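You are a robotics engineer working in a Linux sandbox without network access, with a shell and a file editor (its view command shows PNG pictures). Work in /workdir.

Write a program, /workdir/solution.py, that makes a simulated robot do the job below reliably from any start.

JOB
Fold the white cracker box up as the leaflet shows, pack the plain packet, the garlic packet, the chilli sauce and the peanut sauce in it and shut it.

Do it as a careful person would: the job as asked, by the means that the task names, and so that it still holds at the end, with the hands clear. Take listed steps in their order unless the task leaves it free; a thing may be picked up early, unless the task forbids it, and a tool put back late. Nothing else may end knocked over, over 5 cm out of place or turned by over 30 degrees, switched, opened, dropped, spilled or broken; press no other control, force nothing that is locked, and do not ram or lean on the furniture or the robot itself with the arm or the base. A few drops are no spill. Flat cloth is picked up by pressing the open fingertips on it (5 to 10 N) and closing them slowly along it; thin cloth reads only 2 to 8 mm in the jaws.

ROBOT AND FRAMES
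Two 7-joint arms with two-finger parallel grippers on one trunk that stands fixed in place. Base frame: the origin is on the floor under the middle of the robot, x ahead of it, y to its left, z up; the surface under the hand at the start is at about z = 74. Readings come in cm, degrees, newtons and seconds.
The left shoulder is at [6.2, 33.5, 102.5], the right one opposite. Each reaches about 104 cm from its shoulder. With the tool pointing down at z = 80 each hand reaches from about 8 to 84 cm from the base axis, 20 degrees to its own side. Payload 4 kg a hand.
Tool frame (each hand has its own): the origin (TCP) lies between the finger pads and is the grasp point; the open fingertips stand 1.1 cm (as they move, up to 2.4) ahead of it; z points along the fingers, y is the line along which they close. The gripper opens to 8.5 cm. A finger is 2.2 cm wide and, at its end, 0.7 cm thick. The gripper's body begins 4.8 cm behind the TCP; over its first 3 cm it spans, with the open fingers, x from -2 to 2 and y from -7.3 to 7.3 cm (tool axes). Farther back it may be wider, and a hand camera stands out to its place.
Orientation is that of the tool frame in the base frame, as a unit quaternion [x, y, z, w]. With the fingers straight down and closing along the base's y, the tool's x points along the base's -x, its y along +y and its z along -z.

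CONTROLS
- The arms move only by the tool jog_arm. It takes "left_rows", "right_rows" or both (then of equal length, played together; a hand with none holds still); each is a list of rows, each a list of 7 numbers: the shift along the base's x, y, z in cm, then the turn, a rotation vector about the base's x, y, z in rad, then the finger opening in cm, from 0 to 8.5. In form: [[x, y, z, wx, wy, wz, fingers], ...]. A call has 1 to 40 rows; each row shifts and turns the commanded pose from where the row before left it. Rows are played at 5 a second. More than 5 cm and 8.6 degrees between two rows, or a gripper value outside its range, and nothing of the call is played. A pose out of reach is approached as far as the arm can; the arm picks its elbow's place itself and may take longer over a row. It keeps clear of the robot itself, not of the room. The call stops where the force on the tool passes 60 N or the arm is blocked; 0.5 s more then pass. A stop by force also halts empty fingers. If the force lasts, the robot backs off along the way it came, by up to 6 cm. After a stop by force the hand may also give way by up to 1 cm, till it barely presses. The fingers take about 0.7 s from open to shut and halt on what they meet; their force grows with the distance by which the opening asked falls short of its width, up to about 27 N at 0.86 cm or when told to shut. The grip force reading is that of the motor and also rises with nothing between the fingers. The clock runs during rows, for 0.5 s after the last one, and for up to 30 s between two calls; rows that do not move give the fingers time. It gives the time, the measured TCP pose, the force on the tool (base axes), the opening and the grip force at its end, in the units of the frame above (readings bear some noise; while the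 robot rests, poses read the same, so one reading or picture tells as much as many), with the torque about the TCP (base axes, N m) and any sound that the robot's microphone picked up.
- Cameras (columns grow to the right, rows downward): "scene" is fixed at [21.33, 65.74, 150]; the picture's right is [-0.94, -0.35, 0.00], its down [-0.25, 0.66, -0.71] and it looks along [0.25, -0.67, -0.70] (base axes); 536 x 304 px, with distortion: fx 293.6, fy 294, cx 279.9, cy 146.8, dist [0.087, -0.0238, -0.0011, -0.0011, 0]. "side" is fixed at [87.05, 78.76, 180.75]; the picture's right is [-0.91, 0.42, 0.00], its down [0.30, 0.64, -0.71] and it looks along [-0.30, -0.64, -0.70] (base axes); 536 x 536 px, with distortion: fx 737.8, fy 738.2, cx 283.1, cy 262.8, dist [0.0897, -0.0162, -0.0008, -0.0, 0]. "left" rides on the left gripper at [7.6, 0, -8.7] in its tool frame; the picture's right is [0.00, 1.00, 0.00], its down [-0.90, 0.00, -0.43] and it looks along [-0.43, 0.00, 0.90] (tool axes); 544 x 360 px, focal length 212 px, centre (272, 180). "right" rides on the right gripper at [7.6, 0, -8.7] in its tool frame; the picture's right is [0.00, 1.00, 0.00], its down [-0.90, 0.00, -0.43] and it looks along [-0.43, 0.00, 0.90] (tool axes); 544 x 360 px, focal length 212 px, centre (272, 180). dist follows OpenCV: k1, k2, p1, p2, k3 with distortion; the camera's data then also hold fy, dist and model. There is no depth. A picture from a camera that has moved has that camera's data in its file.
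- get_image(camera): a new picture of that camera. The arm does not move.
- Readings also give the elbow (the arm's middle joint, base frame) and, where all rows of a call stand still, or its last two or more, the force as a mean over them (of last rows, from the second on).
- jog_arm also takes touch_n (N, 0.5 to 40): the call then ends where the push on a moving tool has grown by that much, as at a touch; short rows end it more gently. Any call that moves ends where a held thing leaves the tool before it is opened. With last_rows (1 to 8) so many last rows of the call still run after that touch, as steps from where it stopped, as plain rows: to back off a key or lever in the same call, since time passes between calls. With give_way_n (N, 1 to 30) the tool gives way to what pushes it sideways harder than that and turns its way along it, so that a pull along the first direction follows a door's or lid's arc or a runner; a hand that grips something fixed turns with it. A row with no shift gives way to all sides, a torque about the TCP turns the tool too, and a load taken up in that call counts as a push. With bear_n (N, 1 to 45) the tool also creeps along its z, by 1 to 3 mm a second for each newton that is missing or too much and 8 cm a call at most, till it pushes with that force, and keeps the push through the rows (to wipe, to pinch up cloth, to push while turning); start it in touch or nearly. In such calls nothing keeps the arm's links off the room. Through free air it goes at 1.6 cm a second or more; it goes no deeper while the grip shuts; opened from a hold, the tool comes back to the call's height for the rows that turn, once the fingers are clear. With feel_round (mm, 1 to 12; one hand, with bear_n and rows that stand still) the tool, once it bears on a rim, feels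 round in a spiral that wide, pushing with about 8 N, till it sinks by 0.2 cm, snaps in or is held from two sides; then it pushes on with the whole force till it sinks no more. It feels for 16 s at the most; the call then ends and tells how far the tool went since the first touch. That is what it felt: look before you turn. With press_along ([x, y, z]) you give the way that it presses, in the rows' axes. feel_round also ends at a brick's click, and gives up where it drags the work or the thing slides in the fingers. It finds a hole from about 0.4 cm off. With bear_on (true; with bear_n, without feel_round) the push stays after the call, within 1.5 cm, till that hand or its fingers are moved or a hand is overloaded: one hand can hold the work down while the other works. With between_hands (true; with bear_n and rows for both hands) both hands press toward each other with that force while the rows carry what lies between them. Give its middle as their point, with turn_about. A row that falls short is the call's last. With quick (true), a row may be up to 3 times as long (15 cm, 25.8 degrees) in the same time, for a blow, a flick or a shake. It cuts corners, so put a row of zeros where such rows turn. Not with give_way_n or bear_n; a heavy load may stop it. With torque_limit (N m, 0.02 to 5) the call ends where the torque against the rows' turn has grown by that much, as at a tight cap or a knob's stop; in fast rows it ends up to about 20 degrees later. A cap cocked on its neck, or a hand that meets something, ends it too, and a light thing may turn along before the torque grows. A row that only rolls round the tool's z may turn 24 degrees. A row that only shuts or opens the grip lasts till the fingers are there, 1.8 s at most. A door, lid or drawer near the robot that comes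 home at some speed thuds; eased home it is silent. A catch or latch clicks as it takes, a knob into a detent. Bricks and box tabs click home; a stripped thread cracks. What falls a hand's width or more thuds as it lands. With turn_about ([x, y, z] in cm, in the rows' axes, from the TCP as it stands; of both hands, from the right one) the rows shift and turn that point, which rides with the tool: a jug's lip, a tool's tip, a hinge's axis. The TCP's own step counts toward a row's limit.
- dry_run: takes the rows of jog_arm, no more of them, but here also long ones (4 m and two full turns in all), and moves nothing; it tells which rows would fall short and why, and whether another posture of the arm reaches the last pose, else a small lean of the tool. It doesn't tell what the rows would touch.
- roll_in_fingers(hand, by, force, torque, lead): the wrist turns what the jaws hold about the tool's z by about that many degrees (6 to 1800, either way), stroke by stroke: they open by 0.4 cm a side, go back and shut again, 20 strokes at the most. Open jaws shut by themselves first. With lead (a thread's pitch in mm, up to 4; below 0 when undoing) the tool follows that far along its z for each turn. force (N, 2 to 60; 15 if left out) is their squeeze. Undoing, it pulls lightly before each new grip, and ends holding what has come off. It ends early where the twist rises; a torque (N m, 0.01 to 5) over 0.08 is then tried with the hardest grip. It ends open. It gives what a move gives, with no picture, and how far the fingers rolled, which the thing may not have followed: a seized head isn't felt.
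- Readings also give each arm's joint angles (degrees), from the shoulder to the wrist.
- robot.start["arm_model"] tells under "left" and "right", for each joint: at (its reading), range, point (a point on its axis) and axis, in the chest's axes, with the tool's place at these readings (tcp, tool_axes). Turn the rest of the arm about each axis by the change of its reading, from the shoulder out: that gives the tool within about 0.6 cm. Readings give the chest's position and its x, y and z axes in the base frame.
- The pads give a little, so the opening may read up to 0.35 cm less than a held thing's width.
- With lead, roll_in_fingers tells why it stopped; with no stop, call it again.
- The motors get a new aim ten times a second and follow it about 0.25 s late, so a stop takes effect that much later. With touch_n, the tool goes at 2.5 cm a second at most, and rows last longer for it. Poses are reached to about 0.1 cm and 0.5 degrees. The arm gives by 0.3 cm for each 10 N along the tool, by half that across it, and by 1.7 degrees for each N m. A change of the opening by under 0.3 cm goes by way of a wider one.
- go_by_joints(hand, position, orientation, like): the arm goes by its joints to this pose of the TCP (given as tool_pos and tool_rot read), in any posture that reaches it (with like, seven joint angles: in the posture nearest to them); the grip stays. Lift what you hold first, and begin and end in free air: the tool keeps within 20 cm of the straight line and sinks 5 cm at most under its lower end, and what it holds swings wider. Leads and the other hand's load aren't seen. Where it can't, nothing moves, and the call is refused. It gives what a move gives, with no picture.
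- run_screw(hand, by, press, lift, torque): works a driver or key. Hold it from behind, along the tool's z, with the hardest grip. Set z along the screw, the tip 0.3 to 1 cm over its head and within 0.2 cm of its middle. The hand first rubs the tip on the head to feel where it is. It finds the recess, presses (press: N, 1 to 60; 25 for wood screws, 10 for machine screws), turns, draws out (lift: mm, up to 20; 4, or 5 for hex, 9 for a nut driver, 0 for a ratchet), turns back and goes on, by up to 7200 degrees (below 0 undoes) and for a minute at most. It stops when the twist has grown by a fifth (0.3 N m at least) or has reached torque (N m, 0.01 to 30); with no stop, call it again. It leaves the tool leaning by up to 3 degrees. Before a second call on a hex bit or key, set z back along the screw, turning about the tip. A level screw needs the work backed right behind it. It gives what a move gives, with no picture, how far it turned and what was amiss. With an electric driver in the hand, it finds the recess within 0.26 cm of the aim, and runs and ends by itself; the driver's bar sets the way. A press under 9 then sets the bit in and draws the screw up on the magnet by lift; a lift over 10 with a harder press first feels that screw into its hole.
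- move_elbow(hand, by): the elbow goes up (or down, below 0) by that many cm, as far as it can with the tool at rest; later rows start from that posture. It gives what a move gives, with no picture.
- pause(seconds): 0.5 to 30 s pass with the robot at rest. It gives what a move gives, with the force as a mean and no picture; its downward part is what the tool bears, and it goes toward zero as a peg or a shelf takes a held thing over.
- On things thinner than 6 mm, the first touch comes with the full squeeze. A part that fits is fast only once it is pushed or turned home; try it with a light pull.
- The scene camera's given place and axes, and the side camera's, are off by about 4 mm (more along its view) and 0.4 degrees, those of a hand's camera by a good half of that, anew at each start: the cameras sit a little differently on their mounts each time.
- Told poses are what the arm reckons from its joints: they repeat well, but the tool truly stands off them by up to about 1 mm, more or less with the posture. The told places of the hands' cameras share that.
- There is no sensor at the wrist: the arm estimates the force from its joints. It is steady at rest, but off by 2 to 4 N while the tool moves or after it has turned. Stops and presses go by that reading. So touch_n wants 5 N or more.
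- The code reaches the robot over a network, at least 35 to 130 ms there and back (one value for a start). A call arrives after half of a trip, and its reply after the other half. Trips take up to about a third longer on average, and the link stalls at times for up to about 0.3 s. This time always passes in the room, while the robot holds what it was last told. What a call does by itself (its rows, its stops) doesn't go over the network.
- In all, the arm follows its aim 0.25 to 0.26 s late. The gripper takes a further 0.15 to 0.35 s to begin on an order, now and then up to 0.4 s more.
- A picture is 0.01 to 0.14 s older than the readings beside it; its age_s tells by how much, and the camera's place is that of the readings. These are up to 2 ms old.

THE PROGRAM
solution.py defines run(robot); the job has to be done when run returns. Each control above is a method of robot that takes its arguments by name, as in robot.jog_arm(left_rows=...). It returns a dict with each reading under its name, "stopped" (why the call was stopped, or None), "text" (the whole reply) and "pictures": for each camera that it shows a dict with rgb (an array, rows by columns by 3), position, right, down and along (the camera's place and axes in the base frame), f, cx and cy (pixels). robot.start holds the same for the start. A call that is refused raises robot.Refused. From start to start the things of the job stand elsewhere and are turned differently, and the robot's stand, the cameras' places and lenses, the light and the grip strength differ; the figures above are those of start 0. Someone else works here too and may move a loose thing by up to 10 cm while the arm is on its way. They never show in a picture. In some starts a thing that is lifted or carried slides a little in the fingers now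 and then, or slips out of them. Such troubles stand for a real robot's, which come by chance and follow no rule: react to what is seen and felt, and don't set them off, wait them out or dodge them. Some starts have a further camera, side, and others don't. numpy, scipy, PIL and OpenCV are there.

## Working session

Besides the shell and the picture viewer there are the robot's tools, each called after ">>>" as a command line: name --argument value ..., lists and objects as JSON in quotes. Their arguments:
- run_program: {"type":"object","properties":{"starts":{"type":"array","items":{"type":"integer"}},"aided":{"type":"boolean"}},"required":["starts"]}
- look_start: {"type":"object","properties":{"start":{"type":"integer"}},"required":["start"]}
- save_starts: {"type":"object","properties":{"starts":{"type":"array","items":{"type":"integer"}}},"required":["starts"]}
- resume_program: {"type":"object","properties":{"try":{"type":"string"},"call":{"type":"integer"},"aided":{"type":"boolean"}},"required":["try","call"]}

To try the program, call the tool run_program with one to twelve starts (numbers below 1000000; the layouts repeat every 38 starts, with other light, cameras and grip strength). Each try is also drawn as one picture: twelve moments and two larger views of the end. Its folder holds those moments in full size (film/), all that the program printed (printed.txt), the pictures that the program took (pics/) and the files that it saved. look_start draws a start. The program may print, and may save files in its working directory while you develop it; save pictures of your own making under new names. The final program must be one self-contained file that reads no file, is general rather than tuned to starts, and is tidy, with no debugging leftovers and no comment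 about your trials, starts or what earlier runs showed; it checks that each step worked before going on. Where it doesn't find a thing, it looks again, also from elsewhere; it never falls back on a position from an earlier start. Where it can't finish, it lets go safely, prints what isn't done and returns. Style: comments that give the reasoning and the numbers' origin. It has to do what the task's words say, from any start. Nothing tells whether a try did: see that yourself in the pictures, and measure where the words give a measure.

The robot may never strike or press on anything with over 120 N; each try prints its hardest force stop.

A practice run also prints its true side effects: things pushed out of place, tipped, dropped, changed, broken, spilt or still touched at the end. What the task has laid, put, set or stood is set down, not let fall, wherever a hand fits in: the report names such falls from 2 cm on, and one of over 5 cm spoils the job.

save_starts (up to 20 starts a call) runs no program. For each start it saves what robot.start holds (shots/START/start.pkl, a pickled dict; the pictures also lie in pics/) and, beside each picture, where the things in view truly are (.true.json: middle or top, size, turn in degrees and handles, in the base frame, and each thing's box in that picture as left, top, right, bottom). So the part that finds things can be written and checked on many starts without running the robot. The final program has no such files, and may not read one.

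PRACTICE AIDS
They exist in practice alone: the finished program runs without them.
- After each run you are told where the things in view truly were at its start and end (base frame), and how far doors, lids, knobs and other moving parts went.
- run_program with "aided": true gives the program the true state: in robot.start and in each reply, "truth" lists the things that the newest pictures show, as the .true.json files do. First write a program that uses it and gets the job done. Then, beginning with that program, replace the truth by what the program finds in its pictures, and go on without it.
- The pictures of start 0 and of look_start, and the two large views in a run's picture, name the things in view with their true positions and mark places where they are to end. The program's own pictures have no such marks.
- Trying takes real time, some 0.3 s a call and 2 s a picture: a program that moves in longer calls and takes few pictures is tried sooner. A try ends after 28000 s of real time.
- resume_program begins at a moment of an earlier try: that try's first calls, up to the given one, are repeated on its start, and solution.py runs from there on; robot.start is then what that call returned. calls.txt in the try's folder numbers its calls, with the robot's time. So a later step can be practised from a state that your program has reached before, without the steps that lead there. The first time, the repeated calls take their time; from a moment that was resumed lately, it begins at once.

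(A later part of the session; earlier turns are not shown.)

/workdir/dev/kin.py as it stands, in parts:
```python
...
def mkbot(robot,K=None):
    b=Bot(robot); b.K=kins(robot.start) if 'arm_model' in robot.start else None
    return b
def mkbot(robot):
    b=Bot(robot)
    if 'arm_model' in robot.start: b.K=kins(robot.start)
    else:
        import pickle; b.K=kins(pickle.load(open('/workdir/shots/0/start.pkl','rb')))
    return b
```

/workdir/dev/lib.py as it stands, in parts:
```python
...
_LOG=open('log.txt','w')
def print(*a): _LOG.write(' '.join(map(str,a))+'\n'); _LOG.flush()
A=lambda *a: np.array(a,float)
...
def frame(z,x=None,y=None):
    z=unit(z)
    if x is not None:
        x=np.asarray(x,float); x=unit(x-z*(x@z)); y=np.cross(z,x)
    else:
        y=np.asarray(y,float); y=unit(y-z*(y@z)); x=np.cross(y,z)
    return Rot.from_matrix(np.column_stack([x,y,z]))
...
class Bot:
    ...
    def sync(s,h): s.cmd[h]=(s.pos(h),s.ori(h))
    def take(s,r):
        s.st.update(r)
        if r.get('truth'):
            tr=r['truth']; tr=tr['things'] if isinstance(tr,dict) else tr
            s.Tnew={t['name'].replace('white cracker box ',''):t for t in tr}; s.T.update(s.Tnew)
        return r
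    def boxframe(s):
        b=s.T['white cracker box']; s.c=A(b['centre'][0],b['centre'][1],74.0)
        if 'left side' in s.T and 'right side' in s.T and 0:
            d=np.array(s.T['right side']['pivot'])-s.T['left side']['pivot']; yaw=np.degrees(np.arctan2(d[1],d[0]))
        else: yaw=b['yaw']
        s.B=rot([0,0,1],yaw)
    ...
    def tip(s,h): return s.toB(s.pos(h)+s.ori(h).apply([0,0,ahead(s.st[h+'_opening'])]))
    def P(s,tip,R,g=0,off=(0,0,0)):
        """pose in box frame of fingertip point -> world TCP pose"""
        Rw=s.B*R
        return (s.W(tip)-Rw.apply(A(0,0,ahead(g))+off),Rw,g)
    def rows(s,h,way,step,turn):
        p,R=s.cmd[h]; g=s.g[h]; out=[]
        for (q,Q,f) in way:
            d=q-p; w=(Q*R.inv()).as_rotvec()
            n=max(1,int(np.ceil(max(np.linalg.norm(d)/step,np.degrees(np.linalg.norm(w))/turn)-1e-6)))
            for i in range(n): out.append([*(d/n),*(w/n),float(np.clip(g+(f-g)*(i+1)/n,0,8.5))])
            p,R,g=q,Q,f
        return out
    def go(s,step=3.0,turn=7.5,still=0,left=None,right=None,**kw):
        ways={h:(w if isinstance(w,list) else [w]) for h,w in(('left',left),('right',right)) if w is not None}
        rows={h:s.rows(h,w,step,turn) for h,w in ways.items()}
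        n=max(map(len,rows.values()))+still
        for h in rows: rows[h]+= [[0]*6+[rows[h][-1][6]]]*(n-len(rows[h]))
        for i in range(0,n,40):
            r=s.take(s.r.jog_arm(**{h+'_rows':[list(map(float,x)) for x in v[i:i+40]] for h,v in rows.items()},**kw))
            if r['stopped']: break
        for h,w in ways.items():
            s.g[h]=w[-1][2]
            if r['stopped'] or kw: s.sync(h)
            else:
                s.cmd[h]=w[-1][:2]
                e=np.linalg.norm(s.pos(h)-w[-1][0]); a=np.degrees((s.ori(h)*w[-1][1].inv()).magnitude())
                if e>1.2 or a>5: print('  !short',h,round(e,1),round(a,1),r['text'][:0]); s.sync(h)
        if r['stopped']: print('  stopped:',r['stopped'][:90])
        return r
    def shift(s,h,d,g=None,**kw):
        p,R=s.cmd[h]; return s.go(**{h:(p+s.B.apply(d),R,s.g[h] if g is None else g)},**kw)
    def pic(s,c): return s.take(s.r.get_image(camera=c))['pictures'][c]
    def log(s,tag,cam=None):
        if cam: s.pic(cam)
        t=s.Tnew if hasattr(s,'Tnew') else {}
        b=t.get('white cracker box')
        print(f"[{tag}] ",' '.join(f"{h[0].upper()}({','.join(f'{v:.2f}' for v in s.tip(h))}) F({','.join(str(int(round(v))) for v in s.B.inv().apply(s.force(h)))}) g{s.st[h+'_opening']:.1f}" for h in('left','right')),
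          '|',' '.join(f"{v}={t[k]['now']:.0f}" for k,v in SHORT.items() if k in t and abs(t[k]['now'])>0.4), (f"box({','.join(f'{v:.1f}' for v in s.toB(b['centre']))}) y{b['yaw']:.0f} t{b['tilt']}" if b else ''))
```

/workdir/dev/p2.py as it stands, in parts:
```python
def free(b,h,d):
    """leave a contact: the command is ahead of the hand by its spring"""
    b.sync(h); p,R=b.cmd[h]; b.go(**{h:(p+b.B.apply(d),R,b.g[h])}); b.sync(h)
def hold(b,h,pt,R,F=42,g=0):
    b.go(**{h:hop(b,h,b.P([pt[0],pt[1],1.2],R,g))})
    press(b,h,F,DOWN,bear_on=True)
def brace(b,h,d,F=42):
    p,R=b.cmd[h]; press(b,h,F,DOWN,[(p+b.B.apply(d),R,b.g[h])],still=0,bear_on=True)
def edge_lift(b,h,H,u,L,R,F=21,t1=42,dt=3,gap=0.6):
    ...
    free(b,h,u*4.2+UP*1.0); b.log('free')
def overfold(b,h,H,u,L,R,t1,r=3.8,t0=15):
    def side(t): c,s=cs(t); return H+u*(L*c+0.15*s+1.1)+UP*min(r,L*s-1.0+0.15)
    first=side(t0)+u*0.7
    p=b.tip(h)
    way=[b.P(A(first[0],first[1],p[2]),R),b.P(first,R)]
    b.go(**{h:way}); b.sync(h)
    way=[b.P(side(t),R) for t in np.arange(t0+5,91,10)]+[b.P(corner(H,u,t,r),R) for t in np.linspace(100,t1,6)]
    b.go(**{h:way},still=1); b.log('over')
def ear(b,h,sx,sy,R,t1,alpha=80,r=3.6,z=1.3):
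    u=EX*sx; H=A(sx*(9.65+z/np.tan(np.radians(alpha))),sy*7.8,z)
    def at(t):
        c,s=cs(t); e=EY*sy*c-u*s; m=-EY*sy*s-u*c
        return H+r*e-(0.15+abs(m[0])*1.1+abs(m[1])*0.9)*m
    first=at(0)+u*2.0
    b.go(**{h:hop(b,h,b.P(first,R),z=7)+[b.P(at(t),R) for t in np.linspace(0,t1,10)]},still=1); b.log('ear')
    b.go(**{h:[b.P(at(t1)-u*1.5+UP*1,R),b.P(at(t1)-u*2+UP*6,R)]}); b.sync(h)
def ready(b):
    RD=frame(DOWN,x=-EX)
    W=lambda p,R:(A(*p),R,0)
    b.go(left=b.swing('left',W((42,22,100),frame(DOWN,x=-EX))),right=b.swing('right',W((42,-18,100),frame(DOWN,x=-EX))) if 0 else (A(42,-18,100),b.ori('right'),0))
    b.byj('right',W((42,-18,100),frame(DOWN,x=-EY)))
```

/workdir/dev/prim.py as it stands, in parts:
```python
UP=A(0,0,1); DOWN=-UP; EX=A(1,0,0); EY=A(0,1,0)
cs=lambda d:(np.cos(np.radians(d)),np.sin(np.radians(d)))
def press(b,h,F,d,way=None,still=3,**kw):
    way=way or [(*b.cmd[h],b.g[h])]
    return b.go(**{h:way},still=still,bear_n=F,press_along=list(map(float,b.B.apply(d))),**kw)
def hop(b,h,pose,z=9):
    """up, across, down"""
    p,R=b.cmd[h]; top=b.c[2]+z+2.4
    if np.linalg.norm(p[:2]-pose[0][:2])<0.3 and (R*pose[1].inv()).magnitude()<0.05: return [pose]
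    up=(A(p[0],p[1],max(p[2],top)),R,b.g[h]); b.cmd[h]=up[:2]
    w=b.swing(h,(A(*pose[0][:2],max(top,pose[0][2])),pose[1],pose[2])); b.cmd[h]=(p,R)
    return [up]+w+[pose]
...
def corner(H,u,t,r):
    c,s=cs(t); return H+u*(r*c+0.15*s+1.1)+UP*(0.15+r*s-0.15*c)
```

>>> run_program --starts '[0]' --aided true

```text
start 0: the program ran to its end; ended at 92 s after 37 calls; force stops 0; side effects: order box is still touched; picture: runs/017_start0/film.png
truly, at the start (base frame, cm): white cracker box middle [42.6, 1.0, 74.1], turned 7.0 degrees; plain packet middle [37.1, -39.3, 75.7], turned -35.0 degrees; white cracker box inside top [42.6, 1.2, 74.3], turned 7.0 degrees; garlic packet middle [51.4, -29.9, 75.7], turned 180.0 degrees; chilli sauce middle [38.8, -28.4, 75.7], turned 44.0 degrees; peanut sauce middle [59.7, -17.4, 75.7], turned 169.0 degrees; white cracker box left side middle [30.6, -0.6, 74.1], turned to -0.0 degrees (shut 90.0, open 0.0); white cracker box back wall middle [41.2, 11.5, 74.1], turned to -0.0 degrees (shut 90.0, open 0.0); white cracker box left back ear middle [29.3, 9.9, 74.1], turned to 0.0 degrees (shut 90.0, open 0.0); white cracker box front wall middle [44.0, -9.5, 74.1], turned to -0.0 degrees (shut 90.0, open 0.0); white cracker box left front ear middle [32.0, -11.2, 74.1], turned to -0.0 degrees (shut 90.0, open 0.0); white cracker box wall top middle [44.3, -12.2, 74.1], turned to -0.0 degrees (shut 90.0, open 0.0); white cracker box right side middle [54.6, 2.5, 74.1], turned to 0.0 degrees (shut 90.0, open 0.0); white cracker box lid middle [39.9, 21.4, 74.1], turned to -0.0 degrees (shut 90.0, open 0.0); white cracker box right back ear middle [53.2, 13.0, 74.1], turned to 0.0 degrees (shut 90.0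, open 0.0); white cracker box left lid wing middle [28.9, 20.3, 74.1], turned to 0.0 degrees (shut 90.0, open 0.0)
truly, at the end (base frame, cm): white cracker box middle [42.9, 1.1, 74.1], turned 7.0 degrees; plain packet middle [37.1, -39.3, 75.7], turned -35.0 degrees; white cracker box inside top [42.9, 1.3, 74.3], turned 7.0 degrees; garlic packet middle [51.4, -29.9, 75.7], turned 180.0 degrees; chilli sauce middle [38.8, -28.4, 75.7], turned 44.0 degrees; peanut sauce middle [59.7, -17.4, 75.7], turned 169.0 degrees; white cracker box back wall middle [41.6, 11.6, 74.1], turned to 0.2 degrees (shut 90.0, open 0.0); white cracker box right front ear middle [52.0, -6.4, 77.5], turned to 75.0 degrees (shut 90.0, open 0.0); white cracker box right back ear middle [50.1, 10.7, 77.4], turned to 73.4 degrees (shut 90.0, open 0.0); white cracker box right side middle [53.5, 2.4, 76.3], turned to 65.1 degrees (shut 90.0, open 0.0); white cracker box front wall middle [44.2, -9.4, 74.2], turned to 0.1 degrees (shut 90.0, open 0.0); white cracker box left side middle [31.0, -0.4, 74.8], turned to 15.4 degrees (shut 90.0, open 0.0); white cracker box wall top middle [44.5, -12.1, 74.2], turned to -0.0 degrees (shut 90.0, open 0.0); white cracker box left back ear middle [29.7, 10.1, 74.7], turned to -0.8 degrees (shut 90.0, open 0.0); white cracker box inner wall middle [44.9, -14.8, 74.2], turned to -0.0 degrees (shut 90.0, open 0.0); white cracker box lid middle [40.3, 21.6, 74.2], turned to -0.2 degrees (shut 90.0, open 0.0)
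truly, parts that move: white cracker box left side turns from 90 (shut) to 0 (open) degrees: -0 at the start, -0 to 49.5 on the way, 15.4 at the end; white cracker box back wall turns from 90 (shut) to 0 (open) degrees: -0 at the start, -0 to 0.2 on the way, 0.2 at the end; white cracker box left back ear turns from 90 (shut) to 0 (open) degrees: 0 at the start, -1 to 0 on the way, -0.8 at the end; white cracker box front wall turns from 90 (shut) to 0 (open) degrees: -0 at the start, -0 to 0.1 on the way, 0.1 at the end; white cracker box left front ear turns from 90 (shut) to 0 (open) degrees: -0 at the start, -0.9 to 0.1 on the way, -0.9 at the end; white cracker box wall top turns from 90 (shut) to 0 (open) degrees: -0 at the start, -0 to -0 on the way, -0 at the end; white cracker box right side turns from 90 (shut) to 0 (open) degrees: 0 at the start, 0 to 135.5 on the way, 65.1 at the end; white cracker box lid turns from 90 (shut) to 0 (open) degrees: -0 at the start, -0.2 to -0 on the way, -0.2 at the end
```

```bash
cd /workdir; ./lg
```

```text
runs/017_start0
01:39:03
byj right [  22.   14.   -0.   99.    0.   67. -112.] [22.1, 13.8, -0.2, 99.4, -0.1, 66.6, -112.4] None
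[hold]  L(1.83,20.91,23.62) F(0,1,0) g0.0 R(-0.07,-3.04,0.81) F(-4,-4,40) g0.0 |  box(0.0,0.0,0.1) y7 t0
[brace]  L(1.81,20.90,23.63) F(1,0,0) g0.0 R(-0.05,-3.04,0.80) F(-12,-8,44) g0.0 |  box(0.0,0.0,0.1) y7 t0
[down]  L(16.13,0.01,0.00) F(-1,0,2) g0.0 R(-0.01,-3.02,0.81) F(-12,-8,43) g0.0 |  box(0.0,0.0,0.1) y7 t0
[bear]  L(15.54,0.08,0.38) F(19,-1,-1) g0.0 R(0.00,-3.00,0.82) F(-14,-6,43) g0.0 | RS=4 box(0.0,0.0,0.1) y8 t0
[lifted]  L(13.18,0.18,4.20) F(10,3,11) g0.0 R(-0.03,-2.94,0.79) F(-12,-7,43) g0.0 | RS=61 box(0.0,0.1,0.1) y8 t0
  !short left 1.6 1.6 
[free]  L(16.19,0.02,4.11) F(0,1,0) g0.0 R(-0.02,-2.93,0.79) F(-12,-7,44) g0.0 | RS=27 box(0.0,0.1,0.1) y8 t0
[over]  L(8.10,4.02,2.90) F(4,1,4) g0.0 R(0.01,-2.91,0.79) F(-11,-5,42) g0.0 | RS=136 RFE=-2 RBE=-2 box(0.0,0.1,0.1) y8 t0
[off]  L(10.69,3.98,6.93) F(0,1,-1) g0.0 R(0.02,-2.90,0.79) F(-11,-5,43) g0.0 | RS=69 RFE=-1 RBE=-1 box(0.0,0.1,0.1) y8 t0
[brace]  L(10.71,4.01,6.88) F(0,1,-1) g0.0 R(0.02,-2.90,0.80) F(5,-2,37) g0.0 | RS=69 RFE=-1 RBE=-1 box(0.0,0.1,0.1) y8 t0
[down]  L(-16.20,-0.01,-0.01) F(0,1,-1) g0.0 R(0.02,-2.90,0.79) F(5,-1,42) g0.0 | RS=69 RFE=-1 RBE=-1 box(0.0,0.1,0.1) y8 t0
[bear]  L(-15.46,0.07,-0.02) F(-21,1,4) g0.0 R(0.03,-2.90,0.79) F(5,-1,42) g0.0 | RS=69 RFE=-1 RBE=-1 box(0.0,0.1,0.1) y8 t0
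[lifted]  L(-13.64,0.12,3.49) F(-15,5,8) g0.0 R(0.24,-2.91,0.82) F(7,-1,41) g0.0 | LS=50 RS=69 RFE=-1 RBE=-1 box(0.3,0.1,0.1) y7 t0
[free]  L(-16.95,0.01,4.27) F(0,1,-1) g0.0 R(0.25,-2.90,0.82) F(7,-1,41) g0.0 | LS=20 RS=69 RFE=-1 RBE=-1 box(0.3,0.1,0.1) y7 t0
[over]  L(-7.86,4.02,2.62) F(0,0,0) g0.0 R(0.24,-2.90,0.82) F(7,-1,41) g0.0 | LS=22 RS=69 RFE=-1 box(0.3,0.1,0.1) y7 t0
[off]  L(-10.71,4.01,7.04) F(0,1,0) g0.0 R(0.24,-2.90,0.82) F(8,0,41) g0.0 | LS=22 RS=69 RFE=-1 RBE=-1 box(0.3,0.1,0.1) y7 t0
[ear]  L(-6.72,5.47,1.33) F(0,2,0) g0.0 R(0.24,-2.89,0.82) F(-1,-3,44) g0.0 | LS=15 RS=69 RFE=-1 LBE=-1 box(0.3,0.2,0.1) y7 t0
[ear off]  L(-4.66,5.43,7.34) F(-1,1,-1) g0.0 R(0.24,-2.89,0.82) F(-1,-4,43) g0.0 | LS=15 RS=69 RFE=-1 LBE=-1 RBE=-1 box(0.3,0.2,0.1) y7 t0
[ear]  L(6.64,5.37,1.33) F(-1,1,0) g0.0 R(0.25,-2.88,0.82) F(-1,-4,42) g0.0 | LS=15 RS=67 RFE=-1 RBE=143 box(0.3,0.2,0.1) y7 t0
[ear off]  L(4.70,5.48,7.26) F(0,0,-1) g0.0 R(0.25,-2.88,0.82) F(-1,-4,42) g0.0 | LS=15 RS=65 RFE=-1 RBE=73 box(0.3,0.2,0.1) y7 t0
  !short right 2.0 0.9 
[hold]  L(-0.11,3.08,0.80) F(-7,8,30) g0.0 R(0.05,-14.05,11.99) F(2,0,0) g0.0 | LS=15 RS=65 RFE=-1 LBE=-1 RBE=73 box(0.3,0.1,0.1) y7 t0
[ear]  L(-0.08,3.06,0.80) F(-7,8,30) g0.0 R(-6.65,-5.59,1.32) F(2,1,1) g0.0 | LS=15 RS=65 LFE=-1 LBE=-1 RBE=73 box(0.3,0.1,0.1) y7 t0
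[ear off]  L(-0.08,3.05,0.80) F(-7,8,30) g0.0 R(-4.68,-5.59,7.35) F(1,1,0) g0.0 | LS=15 RS=65 LFE=-1 LBE=-1 RBE=73 box(0.3,0.1,0.1) y7 t0
[ear]  L(-0.06,3.03,0.81) F(-7,7,29) g0.0 R(6.75,-5.42,1.31) F(0,0,0) g0.0 | LS=15 RS=70 RFE=142 LBE=-1 RBE=73 box(0.3,0.1,0.1) y7 t0
[ear off]  L(-0.06,3.03,0.81) F(-7,8,29) g0.0 R(4.79,-5.44,7.35) F(2,1,0) g0.0 | LS=15 RS=65 RFE=75 LBE=-1 RBE=73 box(0.3,0.1,0.1) y7 t0
```

```bash
cd /workdir; python3 - <<'E'
import re
s=open('dev/p2.py').read()
a=s.index('def overfold'); b=s.index('def ear(')
s=s[:a]+'''def overfold(b,h,H,u,L,R,t1,F,r=3.8,z0=0.6):
    def side(t): c,s=cs(t); return H+u*(L*c+0.15*s+1.1)+UP*np.interp(t,[40,88],[z0,r])
    first=side(0)+u*0.3
    p=b.tip(h)
    way=[b.P(A(first[0],first[1],p[2]),R),b.P(first,R)]
    way+=[b.P(side(t),R) for t in np.arange(25,91,9)]+[b.P(corner(H,u,t,r),R) for t in np.linspace(100,t1,int((t1-100)/10)+2)]
    b.go(**{h:way}); b.log('over')
    c,s=cs(t1); press(b,h,F,-u*s+UP*c,still=5); b.log('pressed')
    q=b.tip(h)
    b.go(**{h:[b.P(q+UP*1.5+u*1,R),b.P(q+UP*3+u*2.5,R),b.P(H+u*1.5+UP*7,R)]}); b.sync(h); b.log('off')
'''+s[b:]+'''
def front(b,h):
    R=frame(DOWN,x=EY)
    edge_lift(b,h,A(0,-13.3,0),-EY,4.85,R)
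def wedge(b,h):
    def pose(y,z,lean,g=0):
        c,s=cs(lean); R=frame([0,s,-c],x=EX)     # tool y = -box y
        return b.P(A(0,y,z),R,g,A(0,-(g/2+0.75),0))
    b.go(**{h:hop(b,h,pose(-19,0.6,10),z=5)}); b.sync(h)
    b.go(**{h:[pose(-17.5,0.7,15),pose(-16.5,1.2,28)]},step=0.7); b.log('under')
    for ts in ((15,22,30),(38,46,54),(62,70,80),(90,100)):
        b.go(**{h:[pose(-8.15-7.8*cs(t)[0],0.15+7.8*cs(t)[1],np.interp(t,[15,40,90],[35,35,5])) for t in ts]}); b.log(f'wedge {ts[-1]}')
    b.wpose=pose
def roll(b,h):
    def pose(y,z,lean,g,back=0.0):
        c,s=cs(lean); R=frame([0,s,-c],x=EX)
        return b.P(A(0,y,z),R,g,A(0,-(g/2+back),0))
    b.go(**{h:[pose(-6.6,8.0,5,4.3,0.75)]},still=2); b.log('open')
    for ts in ((40,55),(70,80,90)):
        b.go(**{h:[pose(-8.15+np.interp(t,[30,90],[3.5,4.6])*cs(t)[1]+0.15*(-cs(t)[0]),4.97+np.interp(t,[30,90],[3.5,4.6])*cs(t)[0]+0.15*cs(t)[1],np.interp(t,[30,70],[5,12]),4.3,0.75) for t in ts]}); b.log(f'top {ts[-1]}')
    for ts in ((8,16,24,32),(40,48,56,64),(72,80,90)):
        b.go(**{h:[pose(-7.48+3.3*cs(t)[0]+0.15*cs(t)[1],4.97-3.3*cs(t)[1]+0.15*cs(t)[0],np.interp(t,[0,40],[12,0]),0.87+3.3*cs(t)[0]+0.15*cs(t)[1]) for t in ts]}); b.log(f'down {ts[-1]}')
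    r=b.shift(h,[0,0,0],g=0,still=3); b.log('pinch'); print(r['text'][-300:])
    r=b.shift(h,[0,0,0],g=3,still=3); b.log('open')
    b.shift(h,[0,0,7]); b.log('up','side'); b.pic(h)
'''
open('dev/p2.py','w').write(s)
E
cat > dev/e03.py <<'E'
def run(robot):
    b=mkbot(robot); b.boxframe(); ready(b)
    RR=frame([0,0.6,-1],x=[0,-1,0]); RL=frame([0,-0.5,-1],x=[0,1,0])
    hold(b,'right',(0,-3),RR); b.log('hold','side')
    R=frame(DOWN,x=-EX)
    for sx in (1,-1):
        u=EX*sx; brace(b,'right',u*(0.7 if sx>0 else 1.4))
        edge_lift(b,'left',A(9.65*sx,0,0),u,4.85,R)
        overfold(b,'left',A(9.65*sx,4,0),u,4.85,R,143,14)
    brace(b,'right',EX*0.7)
    for sx in (-1,1):
        ear(b,'left',sx,1,R,162); b.log('ear off')
    free(b,'right',UP*4)
    b.go(left=b.swing('left',b.P([0,14,12],RL)),right=hop(b,'right',b.P([0,-14,12],frame(DOWN,x=EX)),z=12))
    hold(b,'left',(0,3.0),RL); b.log('hold','side')
    R=frame(DOWN,x=EX)
    for sx in (-1,1):
        ear(b,'right',sx,-1,R,162); b.log('ear off')
    brace(b,'left',-EY*0.7)
    front(b,'right'); wedge(b,'right'); roll(b,'right')
E
./mk prim.py p2.py e03.py
```

```text
(no output)
```

>>> run_program --starts '[0]' --aided true

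```text
start 0: the program ran to its end; ended at 131 s after 60 calls; force stops 0; side effects: none; picture: runs/018_start0/film.png
truly, at the start (base frame, cm): white cracker box middle [42.6, 1.0, 74.1], turned 7.0 degrees; plain packet middle [37.1, -39.3, 75.7], turned -35.0 degrees; white cracker box inside top [42.6, 1.2, 74.3], turned 7.0 degrees; garlic packet middle [51.4, -29.9, 75.7], turned 180.0 degrees; chilli sauce middle [38.8, -28.4, 75.7], turned 44.0 degrees; peanut sauce middle [59.7, -17.4, 75.7], turned 169.0 degrees; white cracker box left side middle [30.6, -0.6, 74.1], turned to -0.0 degrees (shut 90.0, open 0.0); white cracker box back wall middle [41.2, 11.5, 74.1], turned to -0.0 degrees (shut 90.0, open 0.0); white cracker box left back ear middle [29.3, 9.9, 74.1], turned to 0.0 degrees (shut 90.0, open 0.0); white cracker box front wall middle [44.0, -9.5, 74.1], turned to -0.0 degrees (shut 90.0, open 0.0); white cracker box left front ear middle [32.0, -11.2, 74.1], turned to -0.0 degrees (shut 90.0, open 0.0); white cracker box wall top middle [44.3, -12.2, 74.1], turned to -0.0 degrees (shut 90.0, open 0.0); white cracker box right side middle [54.6, 2.5, 74.1], turned to 0.0 degrees (shut 90.0, open 0.0); white cracker box lid middle [39.9, 21.4, 74.1], turned to -0.0 degrees (shut 90.0, open 0.0); white cracker box right back ear middle [53.2, 13.0, 74.1], turned to 0.0 degrees (shut 90.0, open 0.0); white cracker box left lid wing middle [28.9, 20.3, 74.1], turned to 0.0 degrees (shut 90.0, open 0.0)
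truly, at the end (base frame, cm): white cracker box middle [43.3, 1.4, 74.1], turned 7.0 degrees; plain packet middle [37.1, -39.3, 75.7], turned -35.0 degrees; white cracker box inside top [43.2, 1.6, 74.3], turned 7.0 degrees; garlic packet middle [51.4, -29.9, 75.7], turned 180.0 degrees; chilli sauce middle [38.8, -28.4, 75.7], turned 44.0 degrees; peanut sauce middle [59.7, -17.4, 75.7], turned 169.0 degrees; white cracker box back wall middle [42.0, 11.9, 74.1], turned to 0.0 degrees (shut 90.0, open 0.0); white cracker box left back ear middle [34.4, 8.5, 77.3], turned to 83.7 degrees (shut 90.0, open 0.0); white cracker box right back ear middle [50.2, 10.6, 77.3], turned to 79.2 degrees (shut 90.0, open 0.0); white cracker box left front ear middle [36.5, -7.6, 77.4], turned to 84.0 degrees (shut 90.0, open 0.0); white cracker box left side middle [32.8, 0.2, 76.4], turned to 69.3 degrees (shut 90.0, open 0.0); white cracker box right side middle [53.6, 2.7, 76.4], turned to 70.4 degrees (shut 90.0, open 0.0); white cracker box front wall middle [44.5, -9.1, 74.2], turned to 0.1 degrees (shut 90.0, open 0.0); white cracker box right front ear middle [52.0, -6.0, 77.4], turned to 78.7 degrees (shut 90.0, open 0.0); white cracker box wall top middle [44.9, -11.8, 74.2], turned to 1.3 degrees (shut 90.0, open 0.0); white cracker box inner wall middle [45.2, -14.4, 74.8], turned to 13.7 degrees (shut 90.0, open 0.0)
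truly, parts that move: white cracker box left side turns from 90 (shut) to 0 (open) degrees: -0 at the start, -0.1 to 141.8 on the way, 69.3 at the end; white cracker box back wall turns from 90 (shut) to 0 (open) degrees: -0 at the start, -0 to 0.3 on the way, 0 at the end; white cracker box left back ear turns from 90 (shut) to 0 (open) degrees: 0 at the start, -14.6 to 163.2 on the way, 83.7 at the end; white cracker box front wall turns from 90 (shut) to 0 (open) degrees: -0 at the start, -0.2 to 0.3 on the way, 0.1 at the end; white cracker box left front ear turns from 90 (shut) to 0 (open) degrees: -0 at the start, -14.6 to 162.9 on the way, 84 at the end; white cracker box wall top turns from 90 (shut) to 0 (open) degrees: -0 at the start, -0 to 12.4 on the way, 1.3 at the end; white cracker box right side turns from 90 (shut) to 0 (open) degrees: 0 at the start, 0 to 142.5 on the way, 70.4 at the end; white cracker box lid turns from 90 (shut) to 0 (open) degrees: -0 at the start, -0.2 to -0 on the way, -0.2 at the end
```

```bash
cd /workdir; ./lg | sed 's/ g0.0//g'
```

```text
runs/018_start0
01:43:23
byj right [  22.   14.   -0.   99.    0.   67. -112.] [21.0, 13.9, -1.8, 99.3, 0.4, 66.7, -113.0] None
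[hold]  L(1.84,20.91,23.56) F(0,1,0) R(-0.01,-2.99,0.81) F(-4,-3,41) |  box(0.0,0.0,0.1) y7 t0
[down]  L(16.23,0.02,0.00) F(-2,1,3) R(0.06,-2.97,0.81) F(-12,-5,43) |  box(0.0,0.0,0.1) y7 t0
[bear]  L(15.55,0.18,0.23) F(20,-2,-1) R(0.05,-2.95,0.81) F(-12,-6,43) | RS=2 box(0.0,0.0,0.1) y8 t0
[lifted]  L(13.26,0.23,4.18) F(13,4,12) R(0.03,-2.89,0.83) F(-11,-5,44) | RS=60 box(0.0,0.1,0.1) y8 t0
  !short left 1.6 1.6 
[free]  L(16.17,0.01,4.12) F(0,2,0) R(0.04,-2.89,0.83) F(-11,-5,43) | RS=26 box(0.0,0.1,0.1) y8 t0
[over]  L(8.20,4.11,2.90) F(4,1,2) R(0.06,-2.88,0.83) F(-11,-4,43) | RS=135 RFE=-1 RBE=-1 box(0.0,0.1,0.1) y8 t0
[pressed]  L(7.82,4.11,2.50) F(4,3,10) R(0.07,-2.88,0.83) F(-11,-4,43) | RS=142 RFE=-16 RBE=-16 box(0.0,0.1,0.1) y8 t0
[off]  L(10.54,3.91,6.32) F(0,2,-2) R(0.08,-2.87,0.83) F(-11,-5,43) | RS=76 RFE=-3 RBE=-3 box(0.0,0.1,0.1) y8 t0
[down]  L(-16.15,0.04,-0.05) F(0,0,0) R(0.08,-2.87,0.83) F(5,0,41) | RS=75 RFE=-3 RBE=-3 box(0.0,0.1,0.1) y8 t0
[bear]  L(-15.46,0.12,-0.03) F(-21,2,5) R(0.08,-2.87,0.84) F(6,0,40) | RS=75 RFE=-3 RBE=-3 box(0.0,0.1,0.1) y8 t0
[lifted]  L(-13.71,0.22,3.38) F(-15,4,7) R(0.27,-2.86,0.83) F(8,0,41) | LS=48 RS=75 RFE=-3 RBE=-3 box(0.3,0.1,0.1) y7 t0
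[free]  L(-17.02,0.05,4.19) F(0,1,-1) R(0.28,-2.86,0.83) F(8,-1,42) | LS=20 RS=75 RFE=-3 RBE=-3 box(0.3,0.1,0.1) y7 t0
[over]  L(-7.99,3.99,2.75) F(-4,2,6) R(0.27,-2.86,0.83) F(8,0,42) | LS=136 RS=75 LFE=-2 RFE=-3 LBE=-2 box(0.3,0.1,0.1) y7 t0
[pressed]  L(-7.71,4.02,2.45) F(-6,3,10) R(0.27,-2.86,0.83) F(8,0,42) | LS=142 RS=75 LFE=-15 RFE=-3 LBE=-15 box(0.3,0.1,0.1) y7 t0
[off]  L(-10.98,3.99,6.67) F(0,1,-1) R(0.26,-2.87,0.83) F(8,0,42) | LS=75 RS=75 LFE=-1 RFE=-3 LBE=-1 RBE=-3 box(0.3,0.1,0.1) y7 t0
[ear]  L(-7.32,4.78,1.31) F(2,1,-1) R(0.32,-2.87,0.80) F(0,-2,42) | LS=71 RS=75 LFE=-1 RFE=-3 LBE=163 box(0.3,0.1,0.1) y7 t0
[ear off]  L(-5.33,4.80,7.29) F(0,0,-1) R(0.32,-2.87,0.80) F(0,-3,42) | LS=70 RS=75 LFE=-1 RFE=-3 LBE=84 RBE=-3 box(0.3,0.1,0.1) y7 t0
[ear]  L(7.30,4.74,1.25) F(-1,1,0) R(0.32,-2.87,0.80) F(0,-2,41) | LS=70 RS=73 LFE=-1 RFE=-3 LBE=84 RBE=156 box(0.3,0.1,0.1) y7 t0
[ear off]  L(5.35,4.81,7.32) F(0,0,-1) R(0.33,-2.88,0.80) F(-1,-2,42) | LS=70 RS=69 LFE=-1 RFE=-3 LBE=84 RBE=80 box(0.3,0.1,0.1) y7 t0
  !short right 2.1 0.9 
[hold]  L(0.25,3.00,0.72) F(-9,10,40) R(-0.10,-14.06,12.05) F(1,0,1) | LS=70 RS=69 LFE=-1 RFE=-3 LBE=84 RBE=79 box(0.3,0.1,0.1) y7 t0
[ear]  L(0.27,2.99,0.73) F(-9,10,42) R(-7.46,-4.92,1.39) F(2,0,1) | LS=70 RS=69 LFE=163 LBE=84 RBE=79 box(0.3,0.1,0.1) y7 t0
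[ear off]  L(0.28,2.98,0.73) F(-9,10,42) R(-5.40,-4.93,7.35) F(2,1,0) | LS=69 RS=69 LFE=84 LBE=84 RBE=79 box(0.3,0.1,0.1) y7 t0
[ear]  L(0.29,2.96,0.73) F(-9,9,41) R(7.35,-4.84,1.33) F(1,-1,1) | LS=69 RS=72 LFE=84 RFE=154 LBE=84 RBE=79 box(0.3,0.1,0.1) y7 t0
[ear off]  L(0.30,2.95,0.73) F(-9,9,41) R(5.34,-4.79,7.33) F(1,1,1) | LS=69 RS=70 LFE=84 RFE=80 LBE=84 RBE=79 box(0.3,0.1,0.1) y7 t0
[down]  L(0.45,2.73,0.71) F(-9,16,42) R(0.02,-19.83,0.03) F(2,0,4) | LS=69 RS=70 LFE=84 RFE=79 LBE=84 RBE=79 box(0.5,-0.3,0.1) y7 t0
[bear]  L(0.46,2.71,0.71) F(-9,15,42) R(0.02,-19.53,0.04) F(2,-22,7) | LS=69 RS=70 LFE=84 RFE=79 LBE=84 RBE=79 box(0.5,-0.3,0.1) y7 t0
[lifted]  L(0.47,2.72,0.71) F(-9,15,43) R(0.02,-18.09,3.54) F(0,-17,12) | LS=69 RS=70 LFE=84 RFE=79 LBE=84 RBE=79 WT=12 IW=35 box(0.5,-0.3,0.1) y7 t0
[free]  L(0.48,2.71,0.71) F(-8,15,43) R(-0.07,-21.17,4.13) F(3,3,1) | LS=69 RS=70 LFE=84 RFE=79 LBE=84 RBE=79 IW=13 box(0.5,-0.3,0.1) y7 t0
  stopped: stopped in row 4 (right hand): the arm was blocked (upper arm on something outside); the c
[under]  L(0.61,2.65,0.78) F(-3,5,2) R(0.19,-18.87,0.95) F(2,1,1) | LS=69 RS=70 LFE=84 RFE=79 LBE=84 RBE=79 WT=1 IW=13 box(0.6,-0.1,0.1) y7 t0
  stopped: stopped in row 2 (right hand): the arm was blocked (upper arm on something outside); the c
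[wedge 30]  L(0.61,2.61,0.81) F(-2,2,-3) R(0.19,-18.35,1.14) F(3,1,1) | LS=69 RS=70 LFE=84 RFE=79 LBE=84 RBE=79 WT=1 IW=14 box(0.6,0.2,0.1) y7 t0
  stopped: stopped in row 3 (right hand): the arm was blocked (upper arm on something outside); the c
[wedge 54]  L(0.63,2.57,0.82) F(-1,2,-3) R(0.02,-15.39,3.38) F(2,2,0) | LS=69 RS=70 LFE=84 RFE=79 LBE=84 RBE=79 WT=1 IW=14 box(0.7,0.3,0.1) y7 t0
[wedge 80]  L(0.62,2.54,0.83) F(-1,2,-3) R(-0.08,-10.26,7.70) F(2,2,1) | LS=69 RS=70 LFE=84 RFE=79 LBE=84 RBE=79 WT=1 IW=14 box(0.7,0.3,0.1) y7 t0
[wedge 100]  L(0.62,2.57,0.82) F(-1,2,-2) R(-0.00,-7.59,7.74) F(0,1,1) | LS=69 RS=70 LFE=84 RFE=79 LBE=84 RBE=79 WT=1 IW=14 box(0.7,0.3,0.1) y7 t0
[open]  L(0.62,2.54,0.83) F(-1,1,-3) R(-0.12,-9.54,7.71) F(1,2,0) g4.4 | LS=69 RS=70 LFE=84 RFE=79 LBE=84 RBE=79 WT=1 IW=14 box(0.7,0.3,0.1) y7 t0
[top 55]  L(0.62,2.55,0.83) F(-1,0,-3) R(-0.10,-7.85,6.86) F(1,1,1) g4.4 | LS=69 RS=70 LFE=84 RFE=79 LBE=84 RBE=79 WT=1 IW=14 box(0.7,0.3,0.1) y7 t0
[top 90]  L(0.62,2.55,0.82) F(-1,1,-3) R(-0.09,-6.46,4.46) F(1,2,2) g4.4 | LS=69 RS=70 LFE=84 RFE=79 LBE=84 RBE=79 WT=1 IW=14 box(0.7,0.3,0.1) y7 t0
[down 32]  L(0.62,2.55,0.82) F(-2,1,-3) R(-0.05,-6.52,3.30) F(2,1,0) g3.8 | LS=69 RS=70 LFE=84 RFE=79 LBE=84 RBE=79 WT=1 IW=14 box(0.7,0.3,0.1) y7 t0
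[down 64]  L(0.62,2.55,0.83) F(-2,1,-3) R(-0.05,-7.15,2.05) F(0,1,1) g2.5 | LS=69 RS=70 LFE=84 RFE=79 LBE=84 RBE=79 WT=1 IW=14 box(0.7,0.3,0.1) y7 t0
[down 90]  L(0.62,2.55,0.82) F(-2,1,-4) R(-0.16,-7.79,1.66) F(2,1,1) g1.0 | LS=69 RS=70 LFE=84 RFE=79 LBE=84 RBE=79 WT=1 IW=14 box(0.7,0.3,0.1) y7 t0
[pinch]  L(0.62,2.55,0.82) F(-2,2,-4) R(-0.10,-7.89,1.72) F(1,2,1) | LS=69 RS=70 LFE=84 RFE=79 LBE=84 RBE=79 WT=1 IW=14 box(0.7,0.3,0.1) y7 t0
 0.3, 103.5, -0.3, 36.2, -27.6]
right_elbow: [28.69, -17.81, 134.51]
right joints allow a turn about the tool's z of: [200.0, -260.0]
chest position: [-0.01, 0.01, 102.47]
chest axes: [[1.0, 0.0, 0.0], [0.0, 1.0, 0.0], [0.0, 0.0, 1.0]]
hardest press of base, trunk or arm so far: 63 N
stops so far: 3
[open]  L(0.62,2.55,0.82) F(-1,1,-3) R(-0.09,-7.89,1.77) F(1,2,1) g3.0 | LS=69 RS=70 LFE=84 RFE=79 LBE=84 RBE=79 WT=1 IW=14 box(0.7,0.3,0.1) y7 t0
[up]  L(0.62,2.55,0.82) F(-1,1,-3) R(-0.06,-7.87,8.73) F(1,0,0) g3.0 | LS=69 RS=70 LFE=84 RFE=79 LBE=84 RBE=79 WT=1 IW=14 box(0.7,0.3,0.1) y7 t0
```

View /workdir/runs/018_start0/film.png

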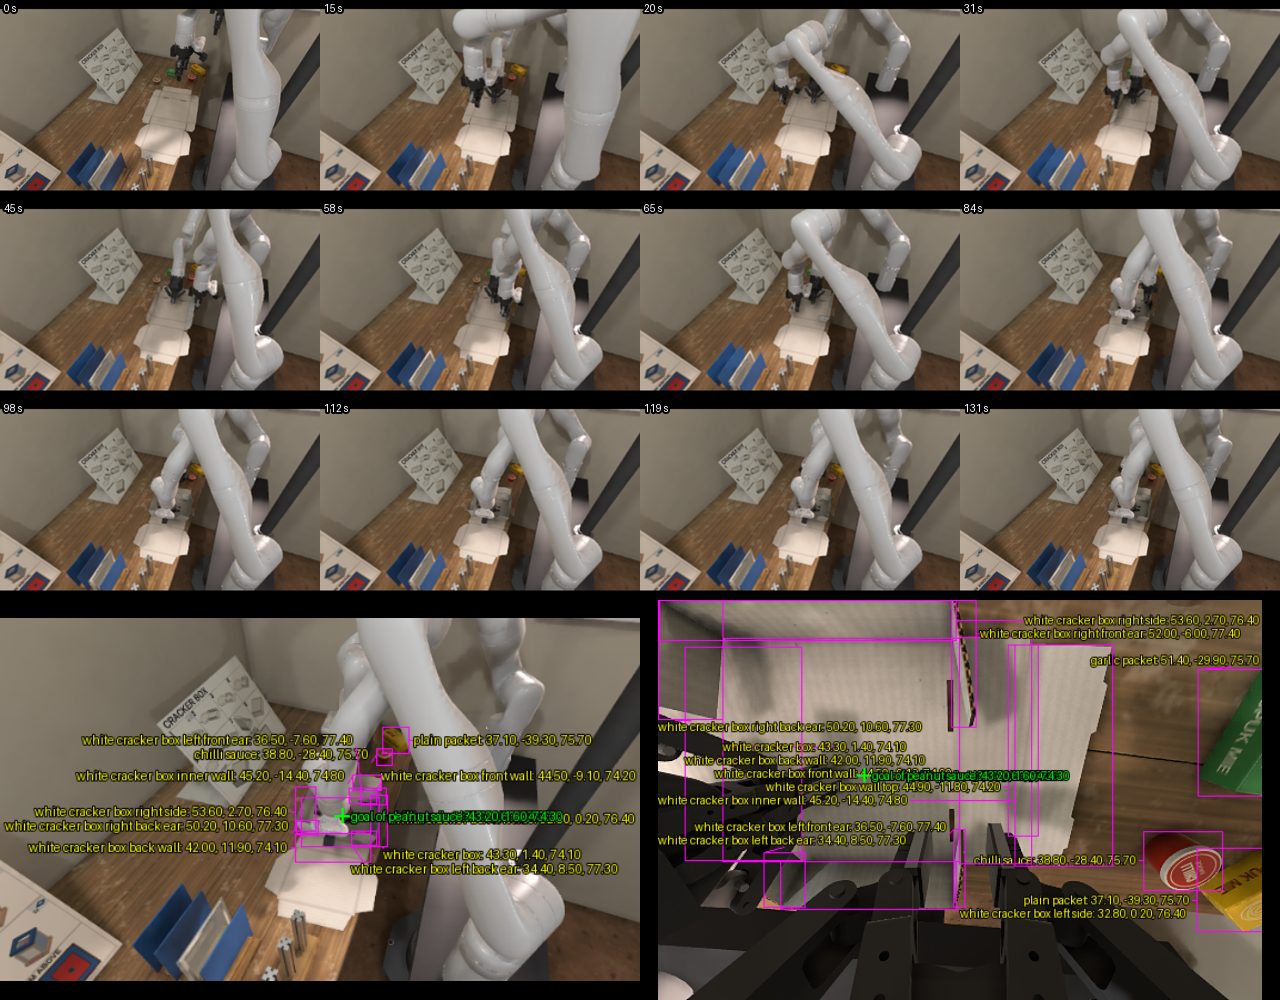

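```bash
cd /workdir; cat runs/018_start0/calls.txt | tr '\n' ';'; ls runs/018_start0/film
```

```text
1 2.3 s jog_arm;2 8.8 s go_by_joints;3 12.2 s jog_arm;4 13.7 s jog_arm;5 13.8 s get_image;6 14.6 s jog_arm;7 18.2 s jog_arm;8 20.0 s jog_arm;9 21.8 s jog_arm;10 25.2 s jog_arm;11 27.0 s jog_arm;12 31.2 s jog_arm;13 33.1 s jog_arm;14 34.3 s jog_arm;15 35.1 s jog_arm;16 38.5 s jog_arm;17 39.5 s jog_arm;18 41.4 s jog_arm;19 44.8 s jog_arm;20 45.8 s jog_arm;21 50.1 s jog_arm;22 51.9 s jog_arm;23 53.1 s jog_arm;24 53.9 s jog_arm;25 58.1 s jog_arm;26 59.5 s jog_arm;27 64.5 s jog_arm;28 65.8 s jog_arm;29 66.8 s jog_arm;30 75.5 s jog_arm;31 77.8 s jog_arm;32 79.2 s jog_arm;33 79.3 s get_image;34 83.9 s jog_arm;35 85.9 s jog_arm;36 90.9 s jog_arm;37 92.2 s jog_arm;38 93.0 s jog_arm;39 98.2 s jog_arm;40 99.2 s jog_arm;41 101.0 s jog_arm;42 104.4 s jog_arm;43 105.5 s jog_arm;44 109.5 s jog_arm;45 111.9 s jog_arm;46 113.6 s jog_arm;47 115.5 s jog_arm;48 117.7 s jog_arm;49 118.7 s jog_arm;50 119.9 s jog_arm;51 121.0 s jog_arm;52 122.2 s jog_arm;53 123.6 s jog_arm;54 125.0 s jog_arm;55 126.2 s jog_arm;56 128.0 s jog_arm;57 129.9 s jog_arm;58 131.1 s jog_arm;59 131.2 s get_image;60 131.3 s get_image;00_0s.png
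01_15s.png
02_20s.png
03_31s.png
04_45s.png
05_58s.png
06_65s.png
07_84s.png
08_98s.png
09_112s.png
10_119s.png
11_131s.png
```

```bash
cd /workdir; cat > dev/e06.py <<'E'
def run(robot):
    b=mkbot(robot); b.boxframe(); h='right'
    def pose(y,z,lean,g=0):
        c,s=cs(lean); R=frame([0,s,-c],x=EX)
        return b.P(A(0,y,z),R,g,A(0,-(g/2+0.75),0))
    def J(t): print(t,b.st['right_joint angles'],b.st['right_elbow'],'L',b.st['left_elbow'],b.st['left_joint angles'])
    J('start')
    b.go(**{h:hop(b,h,pose(-19,3.6,10),z=5)}); b.sync(h); J('hop')
    for l in (15,20,25):
        r=b.go(right=pose(-19,3.6,l)); J(l)
        if r['stopped']: print(r['stopped']); break
    b.pic('side'); b.pic('scene')
E
./mk prim.py p2.py e06.py
```

```text
(no output)
```

>>> resume_program --try "018_start0" --call 43 --aided true

```text
start 0: the program ran to its end; ended at 113 s after 6 calls; force stops 0; side effects: order box is still touched; picture: runs/019_start0/film.png
truly, at the start (base frame, cm): white cracker box middle [42.6, 1.0, 74.1], turned 7.0 degrees; plain packet middle [37.1, -39.3, 75.7], turned -35.0 degrees; white cracker box inside top [42.6, 1.2, 74.3], turned 7.0 degrees; garlic packet middle [51.4, -29.9, 75.7], turned 180.0 degrees; chilli sauce middle [38.8, -28.4, 75.7], turned 44.0 degrees; peanut sauce middle [59.7, -17.4, 75.7], turned 169.0 degrees; white cracker box left side middle [30.6, -0.6, 74.1], turned to -0.0 degrees (shut 90.0, open 0.0); white cracker box back wall middle [41.2, 11.5, 74.1], turned to -0.0 degrees (shut 90.0, open 0.0); white cracker box left back ear middle [29.3, 9.9, 74.1], turned to 0.0 degrees (shut 90.0, open 0.0); white cracker box front wall middle [44.0, -9.5, 74.1], turned to -0.0 degrees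 (shut 90.0, open 0.0); white cracker box left front ear middle [32.0, -11.2, 74.1], turned to -0.0 degrees (shut 90.0, open 0.0); white cracker box wall top middle [44.3, -12.2, 74.1], turned to -0.0 degrees (shut 90.0, open 0.0); white cracker box right side middle [54.6, 2.5, 74.1], turned to 0.0 degrees (shut 90.0, open 0.0); white cracker box lid middle [39.9, 21.4, 74.1], turned to -0.0 degrees (shut 90.0, open 0.0); white cracker box right back ear middle [53.2, 13.0, 74.1], turned to 0.0 degrees (shut 90.0, open 0.0); white cracker box left lid wing middle [28.9, 20.3, 74.1], turned to 0.0 degrees (shut 90.0, open 0.0)
truly, at the end (base frame, cm): white cracker box middle [43.2, 0.7, 74.1], turned 7.0 degrees; plain packet middle [37.1, -39.3, 75.7], turned -35.0 degrees; white cracker box inside top [43.1, 0.9, 74.3], turned 7.0 degrees; garlic packet middle [51.4, -29.9, 75.7], turned 180.0 degrees; chilli sauce middle [38.8, -28.4, 75.7], turned 44.0 degrees; peanut sauce middle [59.7, -17.4, 75.7], turned 169.0 degrees; white cracker box inner wall middle [45.1, -15.1, 74.7], turned to 12.6 degrees (shut 90.0, open 0.0); white cracker box back wall middle [41.9, 11.2, 74.1], turned to 0.0 degrees (shut 90.0, open 0.0); white cracker box wall top middle [44.8, -12.5, 74.2], turned to 0.0 degrees (shut 90.0, open 0.0); white cracker box right back ear middle [50.1, 9.9, 77.3], turned to 79.3 degrees (shut 90.0, open 0.0); white cracker box left back ear middle [34.3, 7.8, 77.3], turned to 83.9 degrees (shut 90.0, open 0.0); white cracker box right side middle [53.5, 2.0, 76.4], turned to 70.4 degrees (shut 90.0, open 0.0); white cracker box front wall middle [44.4, -9.8, 74.2], turned to 0.3 degrees (shut 90.0, open 0.0); white cracker box left side middle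 [32.7, -0.5, 76.4], turned to 69.3 degrees (shut 90.0, open 0.0); white cracker box left front ear middle [36.4, -8.3, 77.4], turned to 84.1 degrees (shut 90.0, open 0.0); white cracker box right front ear middle [51.9, -6.7, 77.4], turned to 78.8 degrees (shut 90.0, open 0.0)
truly, parts that move: white cracker box left side turns from 90 (shut) to 0 (open) degrees: -0 at the start, -0.1 to 141.8 on the way, 69.3 at the end; white cracker box back wall turns from 90 (shut) to 0 (open) degrees: -0 at the start, -0 to 0.3 on the way, 0 at the end; white cracker box left back ear turns from 90 (shut) to 0 (open) degrees: 0 at the start, -14.6 to 163.2 on the way, 83.9 at the end; white cracker box front wall turns from 90 (shut) to 0 (open) degrees: -0 at the start, -0.2 to 0.3 on the way, 0.3 at the end; white cracker box left front ear turns from 90 (shut) to 0 (open) degrees: -0 at the start, -14.6 to 162.9 on the way, 84.1 at the end; white cracker box wall top turns from 90 (shut) to 0 (open) degrees: -0 at the start, -0 to 12.4 on the way, 0 at the end; white cracker box right side turns from 90 (shut) to 0 (open) degrees: 0 at the start, 0 to 142.5 on the way, 70.4 at the end; white cracker box lid turns from 90 (shut) to 0 (open) degrees: -0 at the start, -0.2 to -0 on the way, -0.2 at the end
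```

```bash
cd /workdir; ./lg | sed 's/ g0.0//g'
```

```text
runs/019_start0
01:46:09
start [-9.2, 40.5, -38.5, 111.2, 36.1, 40.1, 46.9] [32.59, -38.0, 134.7] L [29.89, 18.6, 133.9] [32.2, 41.4, 13.9, 120.9, -84.7, 32.2, -40.2]
hop [-2.9, 37.6, -20.6, 111.8, 4.1, 31.2, -9.9] [31.41, -34.92, 135.99] L [29.99, 18.59, 133.9] [32.2, 41.4, 13.8, 120.9, -84.9, 32.2, -40.0]
15 [-9.8, 39.4, -25.3, 112.0, 1.4, 30.7, -4.4] [32.01, -38.11, 135.21] L [29.99, 18.59, 133.9] [32.2, 41.4, 13.8, 120.9, -84.9, 32.2, -40.0]
20 [-16.3, 41.9, -30.0, 111.9, -0.8, 30.6, 1.0] [32.59, -41.39, 133.99] L [29.99, 18.59, 133.9] [32.2, 41.5, 13.8, 120.9, -85.0, 32.2, -39.9]
  stopped: stopped in row 1 (right hand): the arm was blocked (upper arm on something outside); the c
25 [-19.1, 43.0, -30.8, 112.1, -4.8, 30.4, 7.1] [32.7, -42.9, 133.5] L [29.99, 18.72, 134.01] [32.0, 41.3, 13.7, 121.0, -85.2, 32.2, -39.6]
stopped in row 1 (right hand): the arm was blocked (upper arm on something outside); the commanded pose is now the measured one
```

```bash
cd /workdir
python3 - <<'E'
s=open('/workdir/dev/lib.py').read()
s=s.replace("            r=s.take(s.r.jog_arm(","            q0={h:s.st[h+'_joint angles'] for h in rows}\n            r=s.take(s.r.jog_arm(")
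s=s.replace("            if r['stopped']: break\n","            if not kw and not r['stopped']:\n                for h in rows: _J.write(repr((h,list(map(float,q0[h])),[list(map(float,x)) for x in rows[h][i:i+40]],list(map(float,r[h+'_joint angles']))))+'\\n'); _J.flush()\n            if r['stopped']: break\n")
s=s.replace("def print(*a)","_J=open('jog.txt','w')\ndef print(*a)")
open('/workdir/dev/lib.py','w').write(s)
E
cat > dev/e07.py <<'E'
def run(robot):
    b=mkbot(robot); b.boxframe(); ready(b)
    W=lambda p,R:(A(*p),R,0)
    def J(t): print(t,b.st['right_joint angles'],b.st['right_elbow'],'L',b.st['left_elbow'],b.st['left_joint angles'])
    J(0)
    for pr,xr,pl,xl in (((48,-8,88),-EY,(48,22,88),-EX),((48,-8,88),EX,(48,22,88),-EY),((48,-8,88),EY,(48,22,88),EX),((60,-8,88),EY,(60,22,88),EX),((38,-8,88),EY,(38,22,88),EX),((48,-8,88),EY,(48,22,88),EY),((48,-8,88),EX,(48,22,88),EX),((48,-8,88),-EY,(48,22,88),-EY)):
        b.go(right=b.swing('right',W(pr,frame(DOWN,x=xr))),left=b.swing('left',W(pl,frame(DOWN,x=xl)))); J(pr)
    b.shift('right',[0,0,0],still=10); J('still')
    t=b.st['time']; b.take(robot.move_elbow(hand='right',by=10)); J(b.st['time']-t)
E
./mk prim.py p2.py e07.py
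```

```text
(no output)
```

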